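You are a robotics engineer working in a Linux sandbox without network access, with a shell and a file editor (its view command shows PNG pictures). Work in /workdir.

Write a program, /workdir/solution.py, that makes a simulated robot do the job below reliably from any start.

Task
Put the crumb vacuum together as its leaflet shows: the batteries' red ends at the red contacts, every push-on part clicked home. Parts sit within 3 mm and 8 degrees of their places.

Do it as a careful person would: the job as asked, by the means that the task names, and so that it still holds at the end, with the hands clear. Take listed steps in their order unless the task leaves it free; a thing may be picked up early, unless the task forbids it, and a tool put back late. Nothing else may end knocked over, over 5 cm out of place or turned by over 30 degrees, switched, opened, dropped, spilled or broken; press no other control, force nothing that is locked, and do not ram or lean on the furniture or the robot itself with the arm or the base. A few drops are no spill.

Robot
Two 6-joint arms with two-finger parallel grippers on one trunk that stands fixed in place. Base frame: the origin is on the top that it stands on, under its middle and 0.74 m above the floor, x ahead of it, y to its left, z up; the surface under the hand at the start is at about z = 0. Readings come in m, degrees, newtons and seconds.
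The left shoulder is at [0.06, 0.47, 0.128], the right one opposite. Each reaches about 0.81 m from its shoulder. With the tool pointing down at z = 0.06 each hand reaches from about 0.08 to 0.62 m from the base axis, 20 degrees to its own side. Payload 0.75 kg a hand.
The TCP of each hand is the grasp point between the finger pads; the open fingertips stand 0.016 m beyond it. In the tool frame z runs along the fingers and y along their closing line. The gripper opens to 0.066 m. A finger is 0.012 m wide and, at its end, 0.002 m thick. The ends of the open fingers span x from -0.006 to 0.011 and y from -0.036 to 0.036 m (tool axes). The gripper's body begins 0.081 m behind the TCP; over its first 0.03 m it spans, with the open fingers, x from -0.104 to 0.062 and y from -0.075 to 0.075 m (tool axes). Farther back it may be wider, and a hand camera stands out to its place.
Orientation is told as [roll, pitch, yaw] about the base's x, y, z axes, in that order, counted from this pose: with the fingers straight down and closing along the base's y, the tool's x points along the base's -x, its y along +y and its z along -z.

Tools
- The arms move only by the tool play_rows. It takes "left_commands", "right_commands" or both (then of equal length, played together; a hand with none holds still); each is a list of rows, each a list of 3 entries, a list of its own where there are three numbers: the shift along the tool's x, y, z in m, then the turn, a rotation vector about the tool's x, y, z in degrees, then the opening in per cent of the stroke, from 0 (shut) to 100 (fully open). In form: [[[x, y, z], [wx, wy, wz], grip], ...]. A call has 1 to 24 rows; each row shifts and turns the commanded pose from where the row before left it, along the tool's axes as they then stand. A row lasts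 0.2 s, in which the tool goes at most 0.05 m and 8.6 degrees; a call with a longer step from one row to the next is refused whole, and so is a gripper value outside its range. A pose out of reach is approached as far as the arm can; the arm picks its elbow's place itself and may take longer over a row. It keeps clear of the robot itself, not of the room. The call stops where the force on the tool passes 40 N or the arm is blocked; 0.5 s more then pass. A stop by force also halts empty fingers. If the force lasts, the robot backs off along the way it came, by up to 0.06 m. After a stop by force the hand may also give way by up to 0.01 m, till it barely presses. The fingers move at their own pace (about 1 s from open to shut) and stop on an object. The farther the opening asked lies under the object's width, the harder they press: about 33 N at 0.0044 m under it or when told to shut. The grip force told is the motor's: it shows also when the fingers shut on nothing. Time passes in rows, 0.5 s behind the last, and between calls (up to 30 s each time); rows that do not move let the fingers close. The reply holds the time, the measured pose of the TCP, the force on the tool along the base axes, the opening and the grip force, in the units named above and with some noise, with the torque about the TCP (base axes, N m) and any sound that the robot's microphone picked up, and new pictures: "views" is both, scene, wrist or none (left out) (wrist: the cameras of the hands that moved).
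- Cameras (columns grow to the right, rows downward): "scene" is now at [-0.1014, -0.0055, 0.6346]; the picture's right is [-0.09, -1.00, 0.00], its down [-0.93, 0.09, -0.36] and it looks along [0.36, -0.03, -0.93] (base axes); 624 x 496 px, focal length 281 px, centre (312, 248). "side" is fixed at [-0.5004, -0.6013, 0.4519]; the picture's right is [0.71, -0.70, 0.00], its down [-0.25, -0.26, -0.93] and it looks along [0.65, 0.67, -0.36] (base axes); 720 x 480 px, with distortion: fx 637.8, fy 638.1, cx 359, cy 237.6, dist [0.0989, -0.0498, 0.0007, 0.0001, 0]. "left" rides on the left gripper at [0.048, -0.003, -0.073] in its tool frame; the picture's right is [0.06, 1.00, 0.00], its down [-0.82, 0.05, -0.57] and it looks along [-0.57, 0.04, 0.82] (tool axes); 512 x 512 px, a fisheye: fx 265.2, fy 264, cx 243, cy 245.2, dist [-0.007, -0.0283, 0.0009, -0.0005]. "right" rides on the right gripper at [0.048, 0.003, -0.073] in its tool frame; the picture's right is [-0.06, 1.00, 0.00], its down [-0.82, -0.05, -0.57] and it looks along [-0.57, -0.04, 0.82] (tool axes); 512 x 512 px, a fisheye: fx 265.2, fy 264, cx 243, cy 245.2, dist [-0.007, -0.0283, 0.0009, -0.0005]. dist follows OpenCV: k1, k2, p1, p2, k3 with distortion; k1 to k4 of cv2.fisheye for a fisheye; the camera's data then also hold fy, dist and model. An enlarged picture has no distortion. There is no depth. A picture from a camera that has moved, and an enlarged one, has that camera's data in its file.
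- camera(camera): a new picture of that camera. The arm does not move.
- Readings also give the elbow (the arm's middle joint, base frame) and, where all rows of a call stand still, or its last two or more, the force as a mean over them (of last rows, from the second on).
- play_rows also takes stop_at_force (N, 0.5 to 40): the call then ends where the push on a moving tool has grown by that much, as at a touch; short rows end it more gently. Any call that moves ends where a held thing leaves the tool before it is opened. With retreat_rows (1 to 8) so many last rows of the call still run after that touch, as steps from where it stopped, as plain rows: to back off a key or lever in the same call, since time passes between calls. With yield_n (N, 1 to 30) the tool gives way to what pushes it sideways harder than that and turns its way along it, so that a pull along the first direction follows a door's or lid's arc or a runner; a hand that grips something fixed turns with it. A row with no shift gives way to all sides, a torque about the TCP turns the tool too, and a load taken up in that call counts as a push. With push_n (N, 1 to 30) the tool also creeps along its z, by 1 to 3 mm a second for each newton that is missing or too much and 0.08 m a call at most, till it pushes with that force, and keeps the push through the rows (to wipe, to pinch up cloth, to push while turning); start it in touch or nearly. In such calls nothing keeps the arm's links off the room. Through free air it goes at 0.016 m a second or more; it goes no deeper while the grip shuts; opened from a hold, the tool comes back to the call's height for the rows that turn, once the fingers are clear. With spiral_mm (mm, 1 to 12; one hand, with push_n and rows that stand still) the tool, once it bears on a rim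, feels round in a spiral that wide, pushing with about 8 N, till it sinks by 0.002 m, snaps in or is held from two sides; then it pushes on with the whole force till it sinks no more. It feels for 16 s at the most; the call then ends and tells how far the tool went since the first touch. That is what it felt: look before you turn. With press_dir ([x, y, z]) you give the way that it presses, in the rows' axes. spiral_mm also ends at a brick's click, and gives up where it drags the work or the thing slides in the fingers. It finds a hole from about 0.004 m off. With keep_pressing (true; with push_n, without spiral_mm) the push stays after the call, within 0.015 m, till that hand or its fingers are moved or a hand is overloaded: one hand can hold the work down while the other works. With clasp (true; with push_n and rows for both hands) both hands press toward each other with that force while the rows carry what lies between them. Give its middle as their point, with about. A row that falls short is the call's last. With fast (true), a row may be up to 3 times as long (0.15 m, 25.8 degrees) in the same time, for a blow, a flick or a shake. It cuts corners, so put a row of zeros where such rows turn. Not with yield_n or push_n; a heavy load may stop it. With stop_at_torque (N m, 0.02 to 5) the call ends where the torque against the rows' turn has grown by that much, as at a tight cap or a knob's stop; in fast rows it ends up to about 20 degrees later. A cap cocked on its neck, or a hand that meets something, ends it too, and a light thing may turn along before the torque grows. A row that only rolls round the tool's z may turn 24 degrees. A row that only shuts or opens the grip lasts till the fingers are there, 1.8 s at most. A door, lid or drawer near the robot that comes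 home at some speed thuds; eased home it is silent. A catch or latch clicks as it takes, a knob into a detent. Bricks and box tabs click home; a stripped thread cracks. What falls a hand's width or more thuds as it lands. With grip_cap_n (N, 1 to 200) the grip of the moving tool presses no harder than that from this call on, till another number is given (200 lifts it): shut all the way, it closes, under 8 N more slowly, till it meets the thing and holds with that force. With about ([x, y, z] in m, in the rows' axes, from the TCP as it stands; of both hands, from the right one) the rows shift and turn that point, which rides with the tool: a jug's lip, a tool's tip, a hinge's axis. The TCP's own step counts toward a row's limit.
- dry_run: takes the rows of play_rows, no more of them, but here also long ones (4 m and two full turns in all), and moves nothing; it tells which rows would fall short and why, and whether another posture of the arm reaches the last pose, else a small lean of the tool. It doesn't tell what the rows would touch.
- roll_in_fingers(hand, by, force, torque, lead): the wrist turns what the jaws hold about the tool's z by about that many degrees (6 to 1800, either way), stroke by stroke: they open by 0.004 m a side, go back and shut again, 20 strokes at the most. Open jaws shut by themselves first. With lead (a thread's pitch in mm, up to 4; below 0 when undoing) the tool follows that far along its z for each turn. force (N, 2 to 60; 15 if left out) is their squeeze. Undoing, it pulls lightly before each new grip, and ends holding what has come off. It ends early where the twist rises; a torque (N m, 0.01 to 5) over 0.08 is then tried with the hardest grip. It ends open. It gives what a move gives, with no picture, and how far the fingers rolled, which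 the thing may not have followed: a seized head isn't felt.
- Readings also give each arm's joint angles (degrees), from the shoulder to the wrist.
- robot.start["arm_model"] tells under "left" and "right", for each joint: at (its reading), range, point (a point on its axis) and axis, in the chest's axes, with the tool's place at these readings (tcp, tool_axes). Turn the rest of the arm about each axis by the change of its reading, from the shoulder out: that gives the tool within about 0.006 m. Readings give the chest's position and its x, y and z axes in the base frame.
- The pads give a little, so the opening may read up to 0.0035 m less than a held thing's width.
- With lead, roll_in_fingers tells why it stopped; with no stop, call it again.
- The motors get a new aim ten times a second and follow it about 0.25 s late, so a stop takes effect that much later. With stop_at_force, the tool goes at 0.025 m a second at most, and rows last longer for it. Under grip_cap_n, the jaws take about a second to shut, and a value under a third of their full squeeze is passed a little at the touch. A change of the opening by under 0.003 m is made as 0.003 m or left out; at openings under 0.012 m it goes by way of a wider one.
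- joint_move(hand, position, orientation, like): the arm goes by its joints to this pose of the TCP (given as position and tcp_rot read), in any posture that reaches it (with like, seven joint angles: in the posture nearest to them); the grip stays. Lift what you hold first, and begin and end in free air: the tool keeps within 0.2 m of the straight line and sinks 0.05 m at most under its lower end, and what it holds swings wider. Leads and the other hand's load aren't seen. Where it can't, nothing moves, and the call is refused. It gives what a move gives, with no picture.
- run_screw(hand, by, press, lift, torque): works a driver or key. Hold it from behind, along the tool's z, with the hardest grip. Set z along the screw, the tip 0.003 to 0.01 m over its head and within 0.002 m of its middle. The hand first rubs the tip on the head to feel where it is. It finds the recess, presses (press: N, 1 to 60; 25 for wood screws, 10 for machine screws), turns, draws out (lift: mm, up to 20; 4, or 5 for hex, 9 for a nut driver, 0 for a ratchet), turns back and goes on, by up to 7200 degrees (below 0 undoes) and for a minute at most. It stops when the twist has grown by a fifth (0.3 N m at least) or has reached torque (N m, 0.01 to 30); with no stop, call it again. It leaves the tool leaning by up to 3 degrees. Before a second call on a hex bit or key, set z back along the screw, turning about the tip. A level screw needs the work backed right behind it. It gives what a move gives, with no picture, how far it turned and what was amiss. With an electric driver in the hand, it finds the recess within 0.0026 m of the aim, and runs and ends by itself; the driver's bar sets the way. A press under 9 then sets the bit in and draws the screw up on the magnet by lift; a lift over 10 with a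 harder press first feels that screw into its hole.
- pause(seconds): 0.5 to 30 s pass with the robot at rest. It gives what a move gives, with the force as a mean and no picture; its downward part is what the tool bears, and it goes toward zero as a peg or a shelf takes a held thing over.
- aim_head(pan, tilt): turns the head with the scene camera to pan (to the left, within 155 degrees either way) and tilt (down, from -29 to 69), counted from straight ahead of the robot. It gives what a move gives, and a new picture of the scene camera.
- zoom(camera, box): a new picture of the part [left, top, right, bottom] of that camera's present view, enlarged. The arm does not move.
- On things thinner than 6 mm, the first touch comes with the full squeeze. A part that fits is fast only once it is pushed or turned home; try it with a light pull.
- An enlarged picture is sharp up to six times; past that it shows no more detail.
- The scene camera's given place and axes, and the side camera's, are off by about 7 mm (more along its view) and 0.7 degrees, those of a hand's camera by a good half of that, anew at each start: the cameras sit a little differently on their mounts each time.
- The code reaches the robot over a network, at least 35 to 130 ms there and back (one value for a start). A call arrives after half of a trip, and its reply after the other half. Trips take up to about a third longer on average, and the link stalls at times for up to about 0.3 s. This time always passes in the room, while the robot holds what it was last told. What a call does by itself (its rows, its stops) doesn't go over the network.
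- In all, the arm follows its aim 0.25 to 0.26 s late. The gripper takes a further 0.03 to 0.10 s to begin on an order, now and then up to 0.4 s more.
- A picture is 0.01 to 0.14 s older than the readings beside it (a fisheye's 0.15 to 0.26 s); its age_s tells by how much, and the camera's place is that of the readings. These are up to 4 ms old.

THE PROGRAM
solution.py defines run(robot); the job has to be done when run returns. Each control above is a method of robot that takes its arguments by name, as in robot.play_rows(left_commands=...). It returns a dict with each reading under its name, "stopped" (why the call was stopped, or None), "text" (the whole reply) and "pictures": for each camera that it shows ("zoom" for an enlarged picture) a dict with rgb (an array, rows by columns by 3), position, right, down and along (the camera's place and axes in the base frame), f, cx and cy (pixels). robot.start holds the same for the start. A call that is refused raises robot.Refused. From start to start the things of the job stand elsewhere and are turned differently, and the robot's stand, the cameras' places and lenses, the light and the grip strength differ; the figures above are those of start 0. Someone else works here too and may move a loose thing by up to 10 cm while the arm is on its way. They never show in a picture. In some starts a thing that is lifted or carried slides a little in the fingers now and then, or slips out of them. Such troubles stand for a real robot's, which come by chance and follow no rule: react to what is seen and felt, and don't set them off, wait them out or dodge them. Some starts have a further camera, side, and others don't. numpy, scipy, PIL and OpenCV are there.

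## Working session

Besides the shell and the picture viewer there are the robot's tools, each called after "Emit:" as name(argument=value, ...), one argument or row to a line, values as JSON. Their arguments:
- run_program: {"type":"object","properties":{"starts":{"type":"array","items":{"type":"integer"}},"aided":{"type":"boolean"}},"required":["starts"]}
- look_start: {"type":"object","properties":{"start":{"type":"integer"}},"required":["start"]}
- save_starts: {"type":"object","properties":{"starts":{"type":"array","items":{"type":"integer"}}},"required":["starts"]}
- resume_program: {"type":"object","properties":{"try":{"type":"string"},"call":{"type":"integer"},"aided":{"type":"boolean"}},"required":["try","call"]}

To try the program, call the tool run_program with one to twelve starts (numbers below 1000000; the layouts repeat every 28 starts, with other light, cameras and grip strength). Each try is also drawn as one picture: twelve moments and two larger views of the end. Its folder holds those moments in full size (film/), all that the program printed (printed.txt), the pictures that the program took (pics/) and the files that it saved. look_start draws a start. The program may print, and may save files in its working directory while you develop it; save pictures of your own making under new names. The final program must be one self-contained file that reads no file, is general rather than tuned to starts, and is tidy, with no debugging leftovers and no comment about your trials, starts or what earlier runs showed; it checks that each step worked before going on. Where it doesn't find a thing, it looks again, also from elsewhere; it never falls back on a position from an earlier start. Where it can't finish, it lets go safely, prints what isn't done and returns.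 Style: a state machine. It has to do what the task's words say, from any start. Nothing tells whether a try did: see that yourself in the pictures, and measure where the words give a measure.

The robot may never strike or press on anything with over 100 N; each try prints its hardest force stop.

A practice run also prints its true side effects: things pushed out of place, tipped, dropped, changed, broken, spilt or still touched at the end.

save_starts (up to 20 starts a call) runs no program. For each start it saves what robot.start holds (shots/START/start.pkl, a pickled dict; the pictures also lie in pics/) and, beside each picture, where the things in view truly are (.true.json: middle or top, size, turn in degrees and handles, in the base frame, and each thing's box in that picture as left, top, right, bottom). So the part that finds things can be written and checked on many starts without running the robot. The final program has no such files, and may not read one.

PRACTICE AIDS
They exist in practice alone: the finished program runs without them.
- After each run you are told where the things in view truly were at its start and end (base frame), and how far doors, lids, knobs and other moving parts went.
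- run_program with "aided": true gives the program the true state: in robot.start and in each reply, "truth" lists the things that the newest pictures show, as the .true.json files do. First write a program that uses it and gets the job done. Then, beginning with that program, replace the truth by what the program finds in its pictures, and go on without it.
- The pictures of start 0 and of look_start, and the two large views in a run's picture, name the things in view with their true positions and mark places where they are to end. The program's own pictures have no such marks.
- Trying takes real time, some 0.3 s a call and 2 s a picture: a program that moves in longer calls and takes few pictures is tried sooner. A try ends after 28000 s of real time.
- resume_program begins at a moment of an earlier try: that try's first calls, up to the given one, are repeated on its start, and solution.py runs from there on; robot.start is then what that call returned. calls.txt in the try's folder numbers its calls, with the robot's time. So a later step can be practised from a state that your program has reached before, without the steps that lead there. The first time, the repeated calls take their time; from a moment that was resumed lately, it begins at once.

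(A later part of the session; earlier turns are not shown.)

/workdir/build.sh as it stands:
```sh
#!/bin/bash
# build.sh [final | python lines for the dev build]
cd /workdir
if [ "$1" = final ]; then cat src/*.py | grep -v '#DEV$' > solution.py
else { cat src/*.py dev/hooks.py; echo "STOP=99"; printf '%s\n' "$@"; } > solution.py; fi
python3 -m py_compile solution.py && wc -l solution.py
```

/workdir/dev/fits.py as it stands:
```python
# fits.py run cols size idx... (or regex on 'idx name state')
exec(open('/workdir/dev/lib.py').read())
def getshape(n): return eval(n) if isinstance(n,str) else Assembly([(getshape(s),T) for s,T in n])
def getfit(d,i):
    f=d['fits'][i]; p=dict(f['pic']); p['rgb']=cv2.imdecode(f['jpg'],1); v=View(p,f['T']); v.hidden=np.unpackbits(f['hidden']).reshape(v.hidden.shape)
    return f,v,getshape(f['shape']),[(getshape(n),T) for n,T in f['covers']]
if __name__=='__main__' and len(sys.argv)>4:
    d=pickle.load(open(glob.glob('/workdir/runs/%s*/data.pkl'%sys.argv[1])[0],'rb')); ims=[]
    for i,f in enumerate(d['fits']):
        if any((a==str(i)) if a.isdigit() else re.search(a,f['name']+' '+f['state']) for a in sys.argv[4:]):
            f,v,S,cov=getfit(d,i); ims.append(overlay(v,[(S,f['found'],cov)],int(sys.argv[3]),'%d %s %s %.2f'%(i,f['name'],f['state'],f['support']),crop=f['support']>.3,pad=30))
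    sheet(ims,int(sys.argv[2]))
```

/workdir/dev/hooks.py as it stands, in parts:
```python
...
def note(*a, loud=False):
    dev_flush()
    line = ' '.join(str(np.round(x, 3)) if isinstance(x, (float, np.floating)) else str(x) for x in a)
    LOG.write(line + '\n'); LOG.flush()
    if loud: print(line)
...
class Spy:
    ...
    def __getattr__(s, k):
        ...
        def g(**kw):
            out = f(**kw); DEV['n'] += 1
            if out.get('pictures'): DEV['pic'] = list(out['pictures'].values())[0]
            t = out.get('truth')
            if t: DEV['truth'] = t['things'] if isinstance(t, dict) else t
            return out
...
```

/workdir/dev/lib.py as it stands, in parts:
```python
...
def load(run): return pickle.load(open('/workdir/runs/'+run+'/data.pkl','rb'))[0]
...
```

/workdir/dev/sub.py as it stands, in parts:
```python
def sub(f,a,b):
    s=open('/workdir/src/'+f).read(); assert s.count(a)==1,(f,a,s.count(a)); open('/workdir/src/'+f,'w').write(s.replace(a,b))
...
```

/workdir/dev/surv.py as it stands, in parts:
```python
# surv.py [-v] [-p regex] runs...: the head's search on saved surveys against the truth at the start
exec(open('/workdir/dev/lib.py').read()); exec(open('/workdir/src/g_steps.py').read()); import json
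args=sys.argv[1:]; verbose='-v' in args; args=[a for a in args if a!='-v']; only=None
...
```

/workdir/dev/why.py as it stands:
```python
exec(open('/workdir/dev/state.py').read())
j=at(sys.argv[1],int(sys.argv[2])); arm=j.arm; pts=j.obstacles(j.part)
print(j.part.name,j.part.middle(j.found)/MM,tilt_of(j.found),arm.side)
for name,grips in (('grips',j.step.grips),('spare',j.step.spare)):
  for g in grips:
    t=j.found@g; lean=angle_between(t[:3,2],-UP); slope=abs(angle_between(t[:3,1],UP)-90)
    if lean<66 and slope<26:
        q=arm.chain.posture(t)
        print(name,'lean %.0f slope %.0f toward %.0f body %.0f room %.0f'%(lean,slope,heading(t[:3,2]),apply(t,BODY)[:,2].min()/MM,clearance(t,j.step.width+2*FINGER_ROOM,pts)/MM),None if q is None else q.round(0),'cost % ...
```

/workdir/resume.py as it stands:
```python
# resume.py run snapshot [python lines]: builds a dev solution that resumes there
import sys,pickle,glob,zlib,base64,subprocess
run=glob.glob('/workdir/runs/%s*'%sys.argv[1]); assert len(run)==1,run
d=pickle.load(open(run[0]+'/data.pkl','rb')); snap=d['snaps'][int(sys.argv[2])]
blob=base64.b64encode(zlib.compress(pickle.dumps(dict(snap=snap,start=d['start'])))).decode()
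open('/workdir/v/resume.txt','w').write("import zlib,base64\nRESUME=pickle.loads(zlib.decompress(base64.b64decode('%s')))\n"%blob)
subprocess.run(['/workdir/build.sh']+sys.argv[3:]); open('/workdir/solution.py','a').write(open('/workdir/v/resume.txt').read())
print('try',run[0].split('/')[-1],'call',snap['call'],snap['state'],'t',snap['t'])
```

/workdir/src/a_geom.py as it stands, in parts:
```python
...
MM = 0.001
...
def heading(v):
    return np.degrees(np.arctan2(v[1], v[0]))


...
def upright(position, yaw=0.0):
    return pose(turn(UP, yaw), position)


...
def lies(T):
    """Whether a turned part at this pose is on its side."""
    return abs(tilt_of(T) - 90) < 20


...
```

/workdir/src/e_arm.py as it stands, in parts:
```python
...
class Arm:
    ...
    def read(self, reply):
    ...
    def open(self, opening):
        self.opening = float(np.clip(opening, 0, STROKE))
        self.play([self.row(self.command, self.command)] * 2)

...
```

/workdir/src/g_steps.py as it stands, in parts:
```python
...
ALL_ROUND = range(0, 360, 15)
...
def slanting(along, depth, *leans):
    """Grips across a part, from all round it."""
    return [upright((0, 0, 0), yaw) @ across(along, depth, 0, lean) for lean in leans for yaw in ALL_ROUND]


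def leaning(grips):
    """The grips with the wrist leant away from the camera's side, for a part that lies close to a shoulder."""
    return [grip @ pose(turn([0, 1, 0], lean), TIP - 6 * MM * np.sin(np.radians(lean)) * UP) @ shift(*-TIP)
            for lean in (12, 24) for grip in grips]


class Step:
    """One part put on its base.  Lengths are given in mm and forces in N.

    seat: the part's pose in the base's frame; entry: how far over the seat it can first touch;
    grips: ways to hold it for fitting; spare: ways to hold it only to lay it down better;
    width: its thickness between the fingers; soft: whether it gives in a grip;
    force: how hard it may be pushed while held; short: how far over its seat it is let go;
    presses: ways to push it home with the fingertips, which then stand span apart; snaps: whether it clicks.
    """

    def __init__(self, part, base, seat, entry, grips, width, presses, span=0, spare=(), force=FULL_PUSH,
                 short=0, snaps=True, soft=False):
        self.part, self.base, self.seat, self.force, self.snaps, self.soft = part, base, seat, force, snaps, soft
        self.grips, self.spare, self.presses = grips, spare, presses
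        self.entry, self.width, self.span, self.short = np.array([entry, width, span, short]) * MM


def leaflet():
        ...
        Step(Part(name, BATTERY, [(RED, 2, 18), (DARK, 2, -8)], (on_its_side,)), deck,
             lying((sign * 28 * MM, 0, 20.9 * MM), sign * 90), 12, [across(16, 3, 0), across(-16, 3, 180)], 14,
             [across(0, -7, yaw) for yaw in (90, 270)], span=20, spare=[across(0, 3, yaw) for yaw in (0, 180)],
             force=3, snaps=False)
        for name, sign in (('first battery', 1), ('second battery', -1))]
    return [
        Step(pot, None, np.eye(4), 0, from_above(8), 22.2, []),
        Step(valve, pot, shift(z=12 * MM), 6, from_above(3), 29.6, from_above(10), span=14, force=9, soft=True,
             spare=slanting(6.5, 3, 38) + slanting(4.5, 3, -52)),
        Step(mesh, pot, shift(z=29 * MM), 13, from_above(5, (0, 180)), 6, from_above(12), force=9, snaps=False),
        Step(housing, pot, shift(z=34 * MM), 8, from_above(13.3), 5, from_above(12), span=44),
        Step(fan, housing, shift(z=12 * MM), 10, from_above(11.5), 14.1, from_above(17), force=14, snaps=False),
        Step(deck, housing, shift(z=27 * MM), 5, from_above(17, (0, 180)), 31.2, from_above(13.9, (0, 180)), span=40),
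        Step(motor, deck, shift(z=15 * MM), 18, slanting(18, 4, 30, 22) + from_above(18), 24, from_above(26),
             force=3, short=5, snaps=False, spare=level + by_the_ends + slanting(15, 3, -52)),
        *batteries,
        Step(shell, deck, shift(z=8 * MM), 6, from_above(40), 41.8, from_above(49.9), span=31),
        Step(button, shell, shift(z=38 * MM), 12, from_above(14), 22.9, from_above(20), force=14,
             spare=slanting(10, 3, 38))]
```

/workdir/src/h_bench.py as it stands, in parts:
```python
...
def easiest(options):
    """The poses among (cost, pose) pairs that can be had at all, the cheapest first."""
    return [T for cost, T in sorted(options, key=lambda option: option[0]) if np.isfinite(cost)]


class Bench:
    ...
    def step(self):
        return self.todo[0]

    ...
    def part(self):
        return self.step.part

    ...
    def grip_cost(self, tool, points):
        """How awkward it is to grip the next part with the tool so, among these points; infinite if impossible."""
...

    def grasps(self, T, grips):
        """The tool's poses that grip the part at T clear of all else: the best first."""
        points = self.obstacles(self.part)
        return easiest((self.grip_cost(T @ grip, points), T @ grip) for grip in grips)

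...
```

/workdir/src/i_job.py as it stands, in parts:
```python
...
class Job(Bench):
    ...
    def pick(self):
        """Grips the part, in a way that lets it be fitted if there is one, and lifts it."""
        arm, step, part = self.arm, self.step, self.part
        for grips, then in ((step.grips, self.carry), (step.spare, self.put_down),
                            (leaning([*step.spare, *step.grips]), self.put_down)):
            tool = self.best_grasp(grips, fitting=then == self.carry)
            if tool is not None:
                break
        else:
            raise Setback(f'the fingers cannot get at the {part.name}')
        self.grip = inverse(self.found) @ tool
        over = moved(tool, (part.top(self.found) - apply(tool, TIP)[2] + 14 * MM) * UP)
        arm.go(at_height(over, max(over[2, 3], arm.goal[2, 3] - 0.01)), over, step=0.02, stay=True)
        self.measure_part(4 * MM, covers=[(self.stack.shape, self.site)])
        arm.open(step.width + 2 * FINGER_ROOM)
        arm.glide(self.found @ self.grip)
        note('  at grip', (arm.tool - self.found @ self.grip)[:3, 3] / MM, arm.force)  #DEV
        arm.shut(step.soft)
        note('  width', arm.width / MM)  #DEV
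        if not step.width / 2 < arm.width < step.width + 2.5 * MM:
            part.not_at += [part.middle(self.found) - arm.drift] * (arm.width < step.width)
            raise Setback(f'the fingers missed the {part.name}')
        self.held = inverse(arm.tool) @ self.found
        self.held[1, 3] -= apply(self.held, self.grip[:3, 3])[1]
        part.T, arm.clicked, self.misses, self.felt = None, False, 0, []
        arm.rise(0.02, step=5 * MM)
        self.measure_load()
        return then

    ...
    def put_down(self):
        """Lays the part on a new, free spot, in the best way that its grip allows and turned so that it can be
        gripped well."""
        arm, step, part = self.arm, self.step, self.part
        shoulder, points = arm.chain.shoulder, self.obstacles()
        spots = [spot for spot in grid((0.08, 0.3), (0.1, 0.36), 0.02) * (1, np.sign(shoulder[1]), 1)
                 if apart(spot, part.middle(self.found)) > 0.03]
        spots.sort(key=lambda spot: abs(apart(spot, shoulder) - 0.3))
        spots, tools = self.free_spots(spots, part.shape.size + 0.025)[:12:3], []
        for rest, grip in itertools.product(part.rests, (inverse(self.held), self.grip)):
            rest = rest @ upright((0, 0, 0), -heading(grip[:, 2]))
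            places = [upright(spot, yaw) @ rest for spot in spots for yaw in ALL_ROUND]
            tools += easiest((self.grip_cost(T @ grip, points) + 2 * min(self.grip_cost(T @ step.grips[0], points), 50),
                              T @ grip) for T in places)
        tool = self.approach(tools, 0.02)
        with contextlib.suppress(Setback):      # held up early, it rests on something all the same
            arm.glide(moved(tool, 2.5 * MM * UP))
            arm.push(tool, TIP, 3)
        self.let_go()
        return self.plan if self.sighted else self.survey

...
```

```bash
cd /workdir && python3 dev/why.py 040_start28 7; cat dev/state.py; cat dev/lg.sh; grep -n "==\|SETBACK" runs/040_start28/log.txt | head -40
```

```text
inlet valve [98.47 80.34  6.37] 178.88040258692737 left
spare lean 38 slope 1 toward -1 body 6 room 4 [104.  24. 108. -42.  64. -51.] cost inf
spare lean 39 slope 1 toward -16 body 5 room 1 [105.  20. 117. -50.  55. -56.] cost inf
spare lean 39 slope 1 toward -31 body 5 room -10 [104.  15. 125. -59.  44. -60.] cost inf
spare lean 39 slope 1 toward -46 body 5 room -13 [101.  11. 132. -71.  33. -63.] cost inf
spare lean 39 slope 0 toward -60 body 5 room -13 [ 96.   8. 137. -86.  22. -64.] cost inf
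spare lean 39 slope 0 toward -75 body 5 room -13 None cost inf
spare lean 39 slope 0 toward -90 body 5 room -2 None cost inf
spare lean 39 slope 1 toward -104 body 5 room -9 [ 74.   7. 138.  92.  18.  63.] cost inf
spare lean 39 slope 1 toward -119 body 5 room -14 [ 69.  10. 133.  74.  30.  64.] cost inf
spare lean 39 slope 1 toward -134 body 6 room -13 [ 66.  14. 127.  62.  41.  61.] cost inf
spare lean 38 slope 1 toward -149 body 6 room -13 [ 64.  19. 119.  52.  52.  57.] cost inf
spare lean 38 slope 1 toward -164 body 7 room -21 [ 65.  23. 111.  44.  62.  52.] cost inf
spare lean 38 slope 1 toward -179 body 8 room -42 [ 66.  28. 102.  37.  71.  47.] cost inf
spare lean 37 slope 1 toward 166 body 8 room -48 [68. 32. 94. 30. 80. 41.] cost inf
spare lean 37 slope 1 toward 151 body 9 room -46 [71. 36. 86. 24. 87. 33.] cost inf
spare lean 37 slope 1 toward 136 body 10 room -48 [75. 40. 80. 18. 94. 25.] cost inf
spare lean 37 slope 0 toward 120 body 10 room -40 [78. 42. 75. 11. 99. 16.] cost inf
spare lean 37 slope 0 toward 105 body 11 room -17 [ 82.  44.  72.   4. 101.   6.] cost inf
spare lean 37 slope 0 toward 90 body 10 room 15 [ 86.  44.  72.  -3. 102.  -4.] cost -14.3
spare lean 37 slope 1 toward 74 body 10 room 18 [ 90.  43.  74. -10.  99. -14.] cost -13.9
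spare lean 37 slope 1 toward 59 body 9 room 14 [ 93.  40.  78. -16.  95. -23.] cost -13.5
spare lean 37 slope 1 toward 44 body 8 room 12 [ 97.  37.  84. -23.  89. -31.] cost -13.1
spare lean 38 slope 1 toward 29 body 7 room 11 [100.  33.  92. -29.  82. -39.] cost -12.8
spare lean 38 slope 1 toward 14 body 7 room 10 [102.  29. 100. -35.  73. -45.] cost inf
# loads a Job at a snapshot, offline:  job=at('033_start16',idx)
import sys,glob,pickle,os
os.chdir('/tmp')
for _f in sorted(glob.glob('/workdir/src/*.py'))+['/workdir/dev/hooks.py']: exec(compile(open(_f).read(),_f,'exec'))
def at(run,idx):
    global RESUME,D
    D=pickle.load(open(glob.glob('/workdir/runs/%s*/data.pkl'%run)[0],'rb'))
    class R:
        start=D['start']
        class Refused(Exception): pass
    RESUME=dict(snap=D['snaps'][idx]); j=Job(R); dev_job(j,None); return j
#!/bin/bash
# lg.sh run [from] [lines] [cols]
f=$(ls -d /workdir/runs/$1* | tail -1)/log.txt
grep -v -E "  (find|head|placed|red|at grip)|^tray|glide|push F|^== .*plan" $f | sed -E 's/ t=[0-9]+ call=[0-9]+//; s/ +/ /g; s/ @ .*//' | tail -n +${2:-1} | head -${3:-60} | cut -c1-${4:-140}
1:== [0] recover inlet valve t=109 call=68 cpu=1
2:== [1] look_around inlet valve t=120 call=73 cpu=1
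9:== [2] plan inlet valve t=151 call=92 cpu=9
10:== [3] inspect inlet valve t=151 call=92 cpu=9
12:== [4] plan inlet valve t=157 call=96 cpu=13
13:== [5] locate inlet valve t=157 call=96 cpu=13
15:== [6] locate inlet valve t=165 call=100 cpu=15
17:== [7] pick inlet valve t=169 call=104 cpu=16
18:!! SETBACK pick the fingers cannot get at the inlet valve @ pick:1647
19:== [8] recover inlet valve t=169 call=109 cpu=16
20:== [9] survey inlet valve t=174 call=111 cpu=16
75:== [10] plan inlet valve t=180 call=117 cpu=59
76:== [11] inspect inlet valve t=180 call=117 cpu=59
78:== [12] inspect inlet valve t=218 call=122 cpu=62
80:== [13] plan inlet valve t=224 call=126 cpu=65
81:== [14] locate inlet valve t=224 call=126 cpu=65
83:== [15] pick inlet valve t=230 call=130 cpu=66
84:!! SETBACK pick the fingers cannot get at the inlet valve @ pick:1647
85:== [16] recover inlet valve t=230 call=138 cpu=67
86:== [17] survey inlet valve t=235 call=140 cpu=67
141:== [18] plan inlet valve t=243 call=147 cpu=98
142:== [19] inspect inlet valve t=243 call=147 cpu=98
144:== [20] plan inlet valve t=279 call=151 cpu=100
145:== [21] locate inlet valve t=279 call=151 cpu=100
147:== [22] pick inlet valve t=285 call=155 cpu=102
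148:!! SETBACK pick the fingers cannot get at the inlet valve @ pick:1647
149:== [23] recover inlet valve t=285 call=161 cpu=102
150:== [24] survey inlet valve t=290 call=163 cpu=102
205:== [25] plan inlet valve t=296 call=169 cpu=138
206:== [26] inspect inlet valve t=296 call=169 cpu=138
208:== [27] plan inlet valve t=332 call=173 cpu=140
209:== [28] locate inlet valve t=332 call=173 cpu=140
211:== [29] pick inlet valve t=338 call=177 cpu=141
212:!! SETBACK pick the fingers cannot get at the inlet valve @ pick:1647
213:== [30] recover inlet valve t=338 call=180 cpu=142
214:== [31] survey inlet valve t=342 call=182 cpu=142
269:== [32] plan inlet valve t=348 call=188 cpu=176
270:== [33] inspect inlet valve t=348 call=188 cpu=176
272:== [34] plan inlet valve t=386 call=193 cpu=178
273:== [35] locate inlet valve t=386 call=193 cpu=178
```

```bash
cd /workdir && ls runs/040_start28 | head; grep -n -i "dry" runs/040_start28/calls.txt | sed -n 1,200p | tail -n +10 | head -20 | cut -c1-400; wc runs/040_start28/calls.txt
```

```text
calls.txt
data.pkl
film
film.png
log.txt
pics
printed.txt
solution.py
64:64 106.8 s dry_run
74:74 120.9 s dry_run
78:78 130.5 s dry_run
82:82 134.9 s dry_run
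86:86 139.6 s dry_run
90:90 145.4 s dry_run
93:93 151.5 s dry_run
97:97 161.0 s dry_run
101:101 166.4 s dry_run
105:105 170.6 s dry_run
106:106 170.8 s dry_run
107:107 170.9 s dry_run
108:108 171.1 s dry_run
109:109 171.2 s dry_run
112:112 174.2 s dry_run
118:118 210.4 s dry_run
123:123 221.4 s dry_run
127:127 226.5 s dry_run
131:131 231.8 s dry_run
132:132 231.9 s dry_run
 248  992 4901 runs/040_start28/calls.txt
```

```bash
cd /workdir && python3 - <<'E'
s=open('dev/hooks.py').read()
s=s.replace("            if out.get('pictures'):","            if k == 'dry_run' and 'fall short' in out['text']: note('  DRY', ' '.join(out['text'].split())[:260])\n            if out.get('pictures'):")
open('dev/hooks.py','w').write(s)
E
python3 resume.py 040_start28 7 "STOP=2" "MOST_STATES=9"; python3 - <<'E'
import pickle
d=pickle.load(open('/workdir/runs/040_start28/data.pkl','rb'))
print(d['snaps'][7]['job'])
E
```

```text
1951 solution.py
try 040_start28 call 104 pick t 169.0
('#dict', [('arm', ('#arm', 'left')), ('todo', [('#step', 'inlet valve'), ('#step', 'mesh filter'), ('#step', 'fan housing'), ('#step', 'fan wheel'), ('#step', 'battery deck'), ('#step', 'motor'), ('#step', 'first battery'), ('#step', 'second battery'), ('#step', 'top shell'), ('#step', 'push button')]), ('done', [('#step', 'dust pot')]), ('stack', ('#stack', (('#dict', [(('#part', 'dust pot'), array([[1., 0., 0., 0.],
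       [0., 1., 0., 0.],
       [0., 0., 1., 0.],
       [0., 0., 0., 1.]]))]), array([[ 9.99461610e-01,  1.65099047e-04,  3.28094854e-02,
         2.27415092e-01],
       [ 1.52323423e-04,  9.99953214e-01, -9.67198153e-03,
         1.11346729e-02],
       [-3.28095472e-02,  9.67177189e-03,  9.99414824e-01,
        -3.52384010e-04],
       [ 0.00000000e+00,  0.00000000e+00,  0.00000000e+00,
         1.00000000e+00]])))), ('site', array([[ 9.99977641e-01, -2.50421735e-03,  6.20051608e-03,
         2.31798722e-01],
       [ 2.49069492e-03,  9.99994505e-01,  2.18761752e-03,
         6.49268375e-03],
       [-6.20596028e-03, -2.17212501e-03,  9.99978384e-01,
        -3.80158880e-04],
       [ 0.00000000e+00,  0.00000000e+00,  0.00000000e+00,
         1.00000000e+00]])), ('found', array([[ 9.99982294e-01, -6.86594392e-05,  5.95029253e-03,
         9.84362574e-02],
       [ 4.20962570e-05, -9.99826793e-01, -1.86113637e-02,
         8.04315488e-02],
       [ 5.95053974e-03,  1.86112847e-02, -9.99809087e-01,
         1.13671498e-02],
       [ 0.00000000e+00,  0.00000000e+00,  0.00000000e+00,
         1.00000000e+00]])), ('grip', array([[ 1.00000000e+00, -1.22464677e-16,  0.00000000e+00,
        -5.30000000e-03],
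       [-1.22464680e-16, -1.00000000e+00,  0.00000000e+00,
         0.00000000e+00],
       [ 0.00000000e+00,  0.00000000e+00, -1.00000000e+00,
         1.84000000e-02],
       [ 0.00000000e+00,  0.00000000e+00,  0.00000000e+00,
         1.00000000e+00]])), ('held', None), ('sighted', True), ('astray', False), ('fitted', False), ('felt', []), ('states', 18), ('setbacks', 1), ('misses', 0), ('looks', 0)])
```

```bash
cd /workdir && python3 resume.py 040_start28 7 "STOP=2" "MOST_STATES=20"
```

```text
1951 solution.py
try 040_start28 call 104 pick t 169.0
```

Emit:
resume_program(
  try="040_start28",
  call=104,
  aided=true,
)

```text
start 28: the program ran to its end; ended at 178 s after 10 calls; force stops 0; side effects: none; picture: runs/041_start28/film.png
truly, at the start (base frame, m): dust pot middle [0.231, 0.002, 0.021], turned 79.0 degrees; mesh filter middle [0.197, 0.175, 0.01], turned 61.0 degrees; fan wheel middle [0.082, 0.256, 0.013], turned 76.0 degrees; small motor middle [0.016, -0.262, 0.012], turned 48.0 degrees; red-tipped battery middle [0.102, -0.158, 0.011], turned -87.0 degrees; red-tipped battery middle [0.105, -0.208, 0.011], turned -87.0 degrees; inlet valve middle [0.045, 0.151, 0.009], turned 132.0 degrees; fan housing middle [0.215, 0.32, 0.02], turned -87.0 degrees; battery deck middle [0.237, -0.179, 0.019], turned -87.0 degrees; top shell middle [0.243, -0.303, 0.029], turned -87.0 degrees; push button middle [0.075, -0.334, 0.014], turned -117.0 degrees; crumb vacuum leaflet middle [0.464, 0.071, 0.133], turned -95.0 degrees; green parts tray middle [0.18, -0.244, 0.011], turned -87.0 degrees; green parts tray middle [0.158, 0.255, 0.007], turned -87.0 degrees; yellow cloth middle [0.318, -0.552, 0.019], its own corners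 [[0.415, -0.626, 0.001], [0.371, -0.531, 0.001], [0.205, -0.461, 0.001], [0.344, -0.548, 0.047]], 27% lying open; white parts tray middle [0.338, 0.12, -0.221], turned -90.0 degrees
truly, at the end (base frame, m): dust pot middle [0.231, 0.002, 0.021], turned 79.0 degrees; mesh filter middle [0.197, 0.175, 0.01], turned 61.0 degrees; fan wheel middle [0.082, 0.256, 0.013], turned 76.0 degrees; small motor middle [0.016, -0.262, 0.012], turned 48.0 degrees; red-tipped battery middle [0.102, -0.158, 0.011], turned -87.0 degrees; red-tipped battery middle [0.105, -0.208, 0.011], turned -87.0 degrees; inlet valve middle [0.098, 0.077, 0.005], turned -159.0 degrees; fan housing middle [0.215, 0.32, 0.02], turned -87.0 degrees; battery deck middle [0.237, -0.179, 0.019], turned -87.0 degrees; top shell middle [0.243, -0.303, 0.029], turned -87.0 degrees; push button middle [0.075, -0.334, 0.014], turned -117.0 degrees; yellow cloth middle [0.318, -0.552, 0.019], its own corners [[0.415, -0.626, 0.001], [0.371, -0.531, 0.001], [0.205, -0.461, 0.001], [0.344, -0.548, 0.047]], 27% lying open; green duster middle [0.298, 0.554, 0.013], its own corners [[0.252, 0.494, 0.006], [0.265, 0.502, 0.013], [0.239, 0.519, 0.007], [0.295, 0.487, 0.013]], 29% lying open; green parts tray middle [0.158, 0.255, 0.007], turned -87.0 degrees; green parts tray middle [0.18, -0.244, 0.011], turned -87.0 degrees; crumb vacuum leaflet middle [0.464, 0.071, 0.133], turned -95.0 degrees
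Setback in "pick": the fingers cannot get at the inlet valve
Not done: inlet valve, mesh filter, fan housing, fan wheel, battery deck, motor, first battery, second battery, top shell, push button
```

```bash
cd /workdir && cat runs/041_start28/log.txt | cut -c1-300
```

```text
== [0] pick inlet valve t=169 call=104 cpu=1
  DRY left hand would fall short: row 8 (row 8: the arm would meet the robot's body; short by 0.029 m and 0.0 degrees; no clear posture reaches the last pose from here; it does with the tool turned by [0.0, 12.0, 9.0] degrees about the base axes)
  DRY left hand would fall short: row 9 (row 9: the arm would meet the robot's body; short by 0.031 m and 0.0 degrees; no clear posture reaches the last pose from here; it does with the tool turned by [-15.0, 4.0, 1.0] degrees about the base axes)
  DRY left hand would fall short: row 10 (row 10: the arm would meet the robot's body; short by 0.04 m and 2.0 degrees; no clear posture reaches the last pose from here; it does with the tool turned by [-5.0, 13.0, 7.0] degrees about the base axes)
  DRY left hand would fall short: row 10, 11, 12 (row 10: the arm would meet the robot's body; short by 0.003 m and 11.0 degrees; no clear posture reaches the last pose from here)
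  DRY left hand would fall short: row 9, 10, 11, 12, 13 (row 9: the arm would meet the robot's body; short by 0.003 m and 10.0 degrees; no clear posture reaches the last pose from here; it does with the tool turned by [-26.0, 9.0, -11.0] degrees about the base axes)
!! SETBACK pick the fingers cannot get at the inlet valve @ pick:1647
== [1] recover inlet valve t=169 call=109 cpu=1
== [2] give_up inlet valve t=173 call=111 cpu=1
```

```bash
cd /workdir && python3 - <<'E'
exec(open('/workdir/dev/sub.py').read())
sub('g_steps.py',"spare=slanting(6.5, 3, 38) + slanting(4.5, 3, -52))","spare=slanting(6.5, 3, 37) + slanting(4.5, 3, -55))")
sub('g_steps.py',"spare=slanting(10, 3, 38))]","spare=slanting(10, 3, 36))]")
sub('g_steps.py',"slanting(15, 3, -52)),","slanting(15, 3, -55)),")
sub('g_steps.py',"""        self.entry, self.width,""","""        self.last = leaning([*spare, *grips]) + slanting(part.shape.top / 2 / MM, 2, 0, -90) * bool(part.fallen)
        self.entry, self.width,""")
sub('g_steps.py',"""spare: ways to hold it only to lay it down better;
""","""spare: ways to hold it only to lay it down better;
    last: ways to hold it only to get it out of a tight spot;
""")
sub('i_job.py',"""        for grips, then in ((step.grips, self.carry), (step.spare, self.put_down),
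                            (leaning([*step.spare, *step.grips]), self.put_down)):""","""        for grips, then in ((step.grips, self.carry), (step.spare, self.put_down), (step.last, self.put_down)):""")
sub('i_job.py',"""            rest = rest @ upright((0, 0, 0), -heading(grip[:, 2]))
            places = [upright(spot, yaw) @ rest for spot in spots for yaw in ALL_ROUND]
            tools += easiest((self.grip_cost(T @ grip, points) + 2 * min(self.grip_cost(T @ step.grips[0], points), 50),
                              T @ grip) for T in places)
""","""            grip = upright((0, 0, 0), -heading(grip[:, 2]) * lies(rest)) @ grip
            places = [upright(spot, yaw) @ rest for spot in spots for yaw in ALL_ROUND]
            tools += easiest((self.grip_cost(T @ grip, points) + 2 * self.regrip_cost(T, points), T @ grip) for T in places)
""")
sub('h_bench.py','''    def grasps(self, T, grips):''','''    def regrip_cost(self, T, points):
        """How awkward the next part would be to take up again from the pose T."""
        return min(min(self.grip_cost(T @ grip, points), 50) + extra
                   for extra, grips in ((0, self.step.grips), (25, self.step.spare))
                   for grip in grips if abs(grip[1, 1]) > 0.99)

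    def grasps(self, T, grips):''')
E
python3 resume.py 040_start28 7 "STOP=2" "MOST_STATES=60"
```

```text
1957 solution.py
try 040_start28 call 104 pick t 169.0
```

Emit:
resume_program(
  try="040_start28",
  call=104,
  aided=true,
)

```text
start 28: the program ran to its end; ended at 718 s after 315 calls; force stops 0; side effects: none; picture: runs/042_start28/film.png
truly, at the start (base frame, m): dust pot middle [0.231, 0.002, 0.021], turned 79.0 degrees; mesh filter middle [0.197, 0.175, 0.01], turned 61.0 degrees; fan wheel middle [0.082, 0.256, 0.013], turned 76.0 degrees; small motor middle [0.016, -0.262, 0.012], turned 48.0 degrees; red-tipped battery middle [0.102, -0.158, 0.011], turned -87.0 degrees; red-tipped battery middle [0.105, -0.208, 0.011], turned -87.0 degrees; inlet valve middle [0.045, 0.151, 0.009], turned 132.0 degrees; fan housing middle [0.215, 0.32, 0.02], turned -87.0 degrees; battery deck middle [0.237, -0.179, 0.019], turned -87.0 degrees; top shell middle [0.243, -0.303, 0.029], turned -87.0 degrees; push button middle [0.075, -0.334, 0.014], turned -117.0 degrees; crumb vacuum leaflet middle [0.464, 0.071, 0.133], turned -95.0 degrees; green parts tray middle [0.18, -0.244, 0.011], turned -87.0 degrees; green parts tray middle [0.158, 0.255, 0.007], turned -87.0 degrees; yellow cloth middle [0.318, -0.552, 0.019], its own corners [[0.415, -0.626, 0.001], [0.371, -0.531, 0.001], [0.205, -0.461, 0.001], [0.344, -0.548, 0.047]], 27% lying open; white parts tray middle [0.338, 0.12, -0.221], turned -90.0 degrees
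truly, at the end (base frame, m): dust pot middle [0.231, 0.002, 0.021], turned 79.0 degrees; mesh filter middle [0.197, 0.175, 0.01], turned 61.0 degrees; fan wheel middle [0.081, 0.256, 0.013], turned 76.0 degrees; small motor middle [0.016, -0.262, 0.012], turned 48.0 degrees; red-tipped battery middle [0.102, -0.158, 0.011], turned -87.0 degrees; red-tipped battery middle [0.105, -0.208, 0.011], turned -87.0 degrees; inlet valve middle [0.093, 0.142, 0.009], turned 100.0 degrees; fan housing middle [0.215, 0.32, 0.02], turned -87.0 degrees; battery deck middle [0.237, -0.179, 0.019], turned -87.0 degrees; top shell middle [0.243, -0.303, 0.029], turned -87.0 degrees; push button middle [0.075, -0.334, 0.014], turned -117.0 degrees; yellow cloth middle [0.318, -0.552, 0.019], its own corners [[0.415, -0.626, 0.001], [0.371, -0.531, 0.001], [0.205, -0.461, 0.001], [0.344, -0.548, 0.047]], 27% lying open; green duster middle [0.298, 0.554, 0.013], its own corners [[0.252, 0.494, 0.006], [0.265, 0.502, 0.013], [0.239, 0.519, 0.007], [0.295, 0.487, 0.013]], 29% lying open; green parts tray middle [0.157, 0.255, 0.007], turned -87.0 degrees; green parts tray middle [0.18, -0.244, 0.011], turned -87.0 degrees; crumb vacuum leaflet middle [0.464, 0.071, 0.133], turned -95.0 degrees
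Setback in "locate": the inlet valve is not where it was expected
Not done: inlet valve, mesh filter, fan housing, fan wheel, battery deck, motor, first battery, second battery, top shell, push button
```

```bash
cd /workdir && dev/lg.sh 042 1 100 170
```

```text
== [0] pick inlet valve cpu=1
 DRY left hand would fall short: row 8 (row 8: the arm would meet the robot's body; short by 0.025 m and 0.0 degrees; no clear posture reaches the last pose from here; it
 DRY left hand would fall short: row 9 (row 9: the arm would meet the robot's body; short by 0.016 m and 0.0 degrees; no clear posture reaches the last pose from here; it
 DRY left hand would fall short: row 11 (row 11: the arm would meet the robot's body; short by 0.04 m and 0.0 degrees; no clear posture reaches the last pose from here; i
 DRY left hand would fall short: row 10, 11, 12 (row 10: the arm would meet the robot's body; short by 0.003 m and 10.0 degrees; no clear posture reaches the last pose fr
 DRY left hand would fall short: row 9, 10, 11, 12, 13 (row 9: the arm would meet the robot's body; short by 0.003 m and 9.0 degrees; no clear posture reaches the last po
 DRY left hand would fall short: row 8, 9, 10, 11, 12, 13, 14 (row 8: the arm would meet the robot's body; short by 0.001 m and 4.0 degrees; no clear posture reaches the 
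 DRY left hand would fall short: row 8, 9, 10, 11, 12, 13, 14, 15 (row 8: the arm would meet the robot's body; short by 0.001 m and 6.0 degrees; no clear posture reaches 
 DRY left hand would fall short: row 8, 9, 10, 11, 12, 13, 14, 15, 16 (row 8: the arm would meet the robot's body; short by 0.002 m and 7.0 degrees; no clear posture reac
 DRY left hand would fall short: row 9, 10, 11, 12, 13, 14, 15, 16, 17, 18, 19 (row 9: the arm would meet the robot's body; short by 0.003 m and 13.0 degrees; another pos
 fit#0 inlet valve sup 0.68 n 614 at [95.8 81.2 6.8] d [-2.7 0.8 0.5] tilt 179.5 true [98. 77. 5.] 180
 width 24.8
 fit#1 inlet valve sup 0.73 n 511 at [96.8 84.3 27.4] d [ 0.4 1.1 -0.8] tilt 179.4 true [98. 80. 26.] 179
== [1] put_down inlet valve cpu=9
 DRY left hand would fall short: row 17, 18, 19, 20, 21, 22, 23 (row 17: the arm would meet the robot's body; short by 0.004 m and 3.0 degrees; no clear posture reaches t
 DRY left hand would fall short: row 20, 21, 22, 23 (row 20: the arm would meet the robot's body; short by 0.011 m and 7.0 degrees; no clear posture reaches the last pose
 DRY left hand would fall short: row 16, 17 (row 16: the arm would meet the robot's body; short by 0.051 m and 3.0 degrees; no clear posture reaches the last pose from he
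== [3] locate inlet valve cpu=27
 fit#2 inlet valve sup 0.54 n 180 at [ 91.7 171.9 13.5] d [3.8 3. 0. ] tilt 89.2 true [ 92. 169. 19.] 90
== [4] locate inlet valve cpu=30
 fit#3 inlet valve sup 0.56 n 184 at [ 92.8 169.3 13.5] d [ 1.1 -2.7 -0. ] tilt 90.0 true [ 92. 169. 19.] 90
== [5] locate inlet valve cpu=31
 fit#4 inlet valve sup 0.56 n 180 at [ 91.4 171.9 13.6] d [-1.3 2.6 0.1] tilt 89.1 true [ 92. 169. 19.] 90
== [6] locate inlet valve cpu=34
 fit#5 inlet valve sup 0.55 n 183 at [ 92.9 169.7 13.6] d [ 1.4 -2.2 0. ] tilt 89.9 true [ 92. 169. 19.] 90
== [7] locate inlet valve cpu=36
 fit#6 inlet valve sup 0.57 n 182 at [ 91.5 171.8 13.8] d [-1.4 2.2 0.1] tilt 89.1 true [ 92. 169. 19.] 90
== [8] locate inlet valve cpu=37
 fit#7 inlet valve sup 0.55 n 182 at [ 92.7 169.5 13.8] d [ 1.2 -2.3 0. ] tilt 89.9 true [ 92. 169. 19.] 90
== [9] locate inlet valve cpu=39
 fit#8 inlet valve sup 0.56 n 182 at [ 91.5 171.6 13.9] d [-1.2 2.1 0.1] tilt 89.4 true [ 92. 169. 19.] 90
== [10] locate inlet valve cpu=41
 fit#9 inlet valve sup 0.56 n 183 at [ 92.6 169.6 13.9] d [ 1.1 -2. 0. ] tilt 89.9 true [ 92. 169. 19.] 90
== [11] locate inlet valve cpu=43
 fit#10 inlet valve sup 0.55 n 182 at [ 91.6 172. 14.1] d [-1. 2.4 0.1] tilt 89.2 true [ 92. 169. 19.] 90
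== [12] locate inlet valve cpu=44
 fit#11 inlet valve sup 0.56 n 185 at [ 92.8 169.4 14.1] d [ 1.2 -2.6 0. ] tilt 90.0 true [ 92. 169. 19.] 90
== [13] locate inlet valve cpu=47
 fit#12 inlet valve sup 0.55 n 180 at [ 91.3 172.1 14.2] d [-1.5 2.7 0.1] tilt 89.2 true [ 92. 169. 19.] 90
== [14] locate inlet valve cpu=49
 fit#13 inlet valve sup 0.55 n 186 at [ 92.7 170.7 14.3] d [ 1.4 -1.4 0. ] tilt 90.0 true [ 92. 169. 19.] 90
== [15] locate inlet valve cpu=50
 fit#14 inlet valve sup 0.58 n 182 at [ 91.4 171.8 14.4] d [-1.3 1.1 0.1] tilt 89.2 true [ 92. 169. 19.] 90
== [16] locate inlet valve cpu=53
 fit#15 inlet valve sup 0.54 n 184 at [ 92.8 170.4 14.5] d [ 1.4 -1.4 0.1] tilt 90.0 true [ 92. 169. 19.] 90
== [17] locate inlet valve cpu=56
 fit#16 inlet valve sup 0.58 n 180 at [ 91.4 171.8 14.6] d [-1.4 1.4 0.1] tilt 89.3 true [ 92. 169. 19.] 90
== [18] locate inlet valve cpu=58
 fit#17 inlet valve sup 0.54 n 185 at [ 92.8 170.8 14.6] d [ 1.4 -1. 0. ] tilt 89.9 true [ 92. 169. 19.] 90
== [19] locate inlet valve cpu=61
 fit#18 inlet valve sup 0.59 n 180 at [ 91.2 172.4 14.7] d [-1.6 1.6 0.1] tilt 89.3 true [ 92. 169. 19.] 90
== [20] locate inlet valve cpu=64
 fit#19 inlet valve sup 0.56 n 182 at [ 92.8 170.6 14.8] d [ 1.6 -1.8 0. ] tilt 90.0 true [ 92. 169. 19.] 90
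== [21] locate inlet valve cpu=65
 fit#20 inlet valve sup 0.59 n 182 at [ 91.2 171.6 14.9] d [-1.6 0.9 0.1] tilt 89.3 true [ 92. 169. 19.] 90
== [22] locate inlet valve cpu=68
 fit#21 inlet valve sup 0.55 n 185 at [ 93. 170.6 14.9] d [ 1.8 -0.9 0.1] tilt 90.0 true [ 92. 169. 19.] 90
== [23] locate inlet valve cpu=70
 fit#22 inlet valve sup 0.57 n 178 at [ 91.1 172.2 15.1] d [-1.9 1.6 0.1] tilt 89.3 true [ 92. 169. 19.] 90
== [24] locate inlet valve cpu=72
 fit#23 inlet valve sup 0.56 n 185 at [ 92.8 170. 15.1] d [ 1.7 -2.2 0.1] tilt 90.0 true [ 92. 169. 19.] 90
== [25] locate inlet valve cpu=74
 fit#24 inlet valve sup 0.56 n 283 at [ 91.5 172. 15.2] d [-1.3 2. 0. ] tilt 90.7 true [ 92. 169. 19.] 90
== [26] pick inlet valve cpu=76
 fit#25 inlet valve sup 0.57 n 536 at [ 90.5 170.2 19.9] d [-1. -1.8 4.7] tilt 91.5 true [ 92. 169. 19.] 90
 width 24.8
 fit#26 inlet valve sup 0.57 n 538 at [ 88.3 168.8 39. ] d [-1. 0.5 -0.7] tilt 93.0 true [ 91. 168. 38.] 91
== [27] put_down inlet valve cpu=85
 DRY left hand would fall short: row 17, 18, 19, 20 (row 17: the arm would meet the robot's body; short by 0.005 m and 4.0 degrees; no clear posture reaches the last pose
 DRY left hand would fall short: row 15, 16, 17 (row 15: the arm would meet the robot's body; short by 0.006 m and 7.0 degrees; no clear posture reaches the last pose fro
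 DRY left hand would fall short: row 17, 18 (row 17: the arm would meet the robot's body; short by 0.051 m and 3.0 degrees; no clear posture reaches the last pose from he
 DRY left hand would fall short: row 6, 7 (row 6: the arm would meet the robot's body; short by 0.022 m and 1.0 degrees; no clear posture reaches the last pose from here;
 DRY left hand would fall short: row 9, 10 (row 9: the arm would meet the robot's body; short by 0.024 m and 1.0 degrees; no clear posture reaches the last pose from here
 DRY left hand would fall short: row 12, 13 (row 12: the arm would meet the robot's body; short by 0.024 m and 1.0 degrees; no clear posture reaches the last pose from he
 TEXT 517.3 left hand out of reach, approached as far as the arm can: row 1 (row 1: the arm would meet the robot's body; short by 0.004 m and 0.0 degrees)
== [29] locate inlet valve cpu=97
 fit#27 inlet valve sup 0.45 n 181 at [107.6 310.2 35.8] d [-2. -1.1 0. ] tilt 89.2 true [113. 310. 19.] 90
 fit#28 inlet valve sup 0.42 n 287 at [109.5 309.1 37.6] d [-0. -2.2 -0.1] tilt 89.1 true [113. 310. 19.] 90
!! SETBACK locate the inlet valve is not where it was expected
== [30] recover inlet valve cpu=103
== [31] survey inlet valve cpu=103
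== [33] inspect inlet valve cpu=145
 fit#29 dust pot sup 0.61 n 851 at [233.8 6.2 20.7] d [5.3 0.9 0. ] tilt 0.2 true [231. 2. 21.] 0
== [35] locate inlet valve cpu=147
 fit#30 inlet valve sup 0.75 n 175 at [113.1 310.8 18.6] d [-15.8 0.7 -0.2] tilt 90.8 true [113. 310. 19.] 90
== [36] locate inlet valve cpu=148
 fit#31 inlet valve sup 0.65 n 285 at [112.2 313.6 18.6] d [-0.9 2.8 -0. ] tilt 89.7 true [113. 310. 19.] 90
== [37] pick inlet valve cpu=150
 DRY left hand would fall short: row 16, 17, 18, 19 (row 16: the arm would meet the robot's body; short by 0.002 m and 5.0 degrees; no clear posture reaches the last pose
 DRY left hand would fall short: row 9 (row 9: the arm would meet the robot's body; short by 0.014 m and 0.0 degrees; no clear posture reaches the last pose from here; it
 DRY left hand would fall short: row 15, 16 (row 15: the arm would meet the robot's body; short by 0.02 m and 1.0 degrees; no clear posture reaches the last pose from her
 DRY left hand would fall short: row 16, 17, 18 (row 16: the arm would meet the robot's body; short by 0.002 m and 5.0 degrees; no clear posture reaches the last pose fro
 DRY left hand would fall short: row 8, 9 (row 8: the arm would meet the robot's body; short by 0.02 m and 0.0 degrees; no clear posture reaches the last pose from here; 
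 fit#32 inlet valve sup 0.71 n 580 at [111.2 313.9 18.6] d [-1. 0.3 0. ] tilt 90.0 true [113. 310. 19.] 90
 width 24.8
 fit#33 inlet valve sup 0.68 n 520 at [110.6 313.1 41.1] d [-0.7 -0.1 0.2] tilt 90.0 true [113. 310. 41.] 90
== [38] put_down inlet valve cpu=156
== [40] locate inlet valve cpu=171
 fit#34 inlet valve sup 0.65 n 288 at [ 93.1 167.5 17.5] d [ 2. -2.6 0.1] tilt 90.0 true [ 92. 167. 19.] 90
== [41] pick inlet valve cpu=173
```

```bash
cd /workdir && dev/lg.sh 042 100 100 170 | grep -v DRY
```

```text
== [41] pick inlet valve cpu=173
 fit#35 inlet valve sup 0.68 n 384 at [ 93. 169.7 18.8] d [-0. 2.2 1.3] tilt 89.5 true [ 92. 167. 19.] 90
 width 24.5
 fit#36 inlet valve sup 0.86 n 258 at [ 95.3 167.4 40.1] d [ 1.7 -0.5 1.7] tilt 89.6 true [ 94. 165. 38.] 90
== [42] give_up inlet valve cpu=175
```

```bash
cd /workdir && cat dev/multi.py; python3 dev/multi.py 4 400 042_start28:2,3,25,26,30,31,32,34
```

```text
# multi.py cols size run:idx ...
exec(open('/workdir/dev/fits.py').read().split("if __name__")[0])
ims=[]; C={}
for a in sys.argv[3:]:
    r,i=a.split(':'); d=C.get(r) or C.setdefault(r,pickle.load(open(glob.glob('/workdir/runs/%s*/data.pkl'%r)[0],'rb')))
    for i in i.split(','):
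        whole=i.endswith('w'); i=int(i.strip('w')); f,v,S,cov=getfit(d,i)
        ims.append(overlay(v,[(S,f['found'],cov)],int(sys.argv[2]),'%s %d %s %s %.2f'%(r,i,f['name'],f['state'],f['support']),crop=not whole,pad=30))
sheet(ims,int(sys.argv[1]))
```

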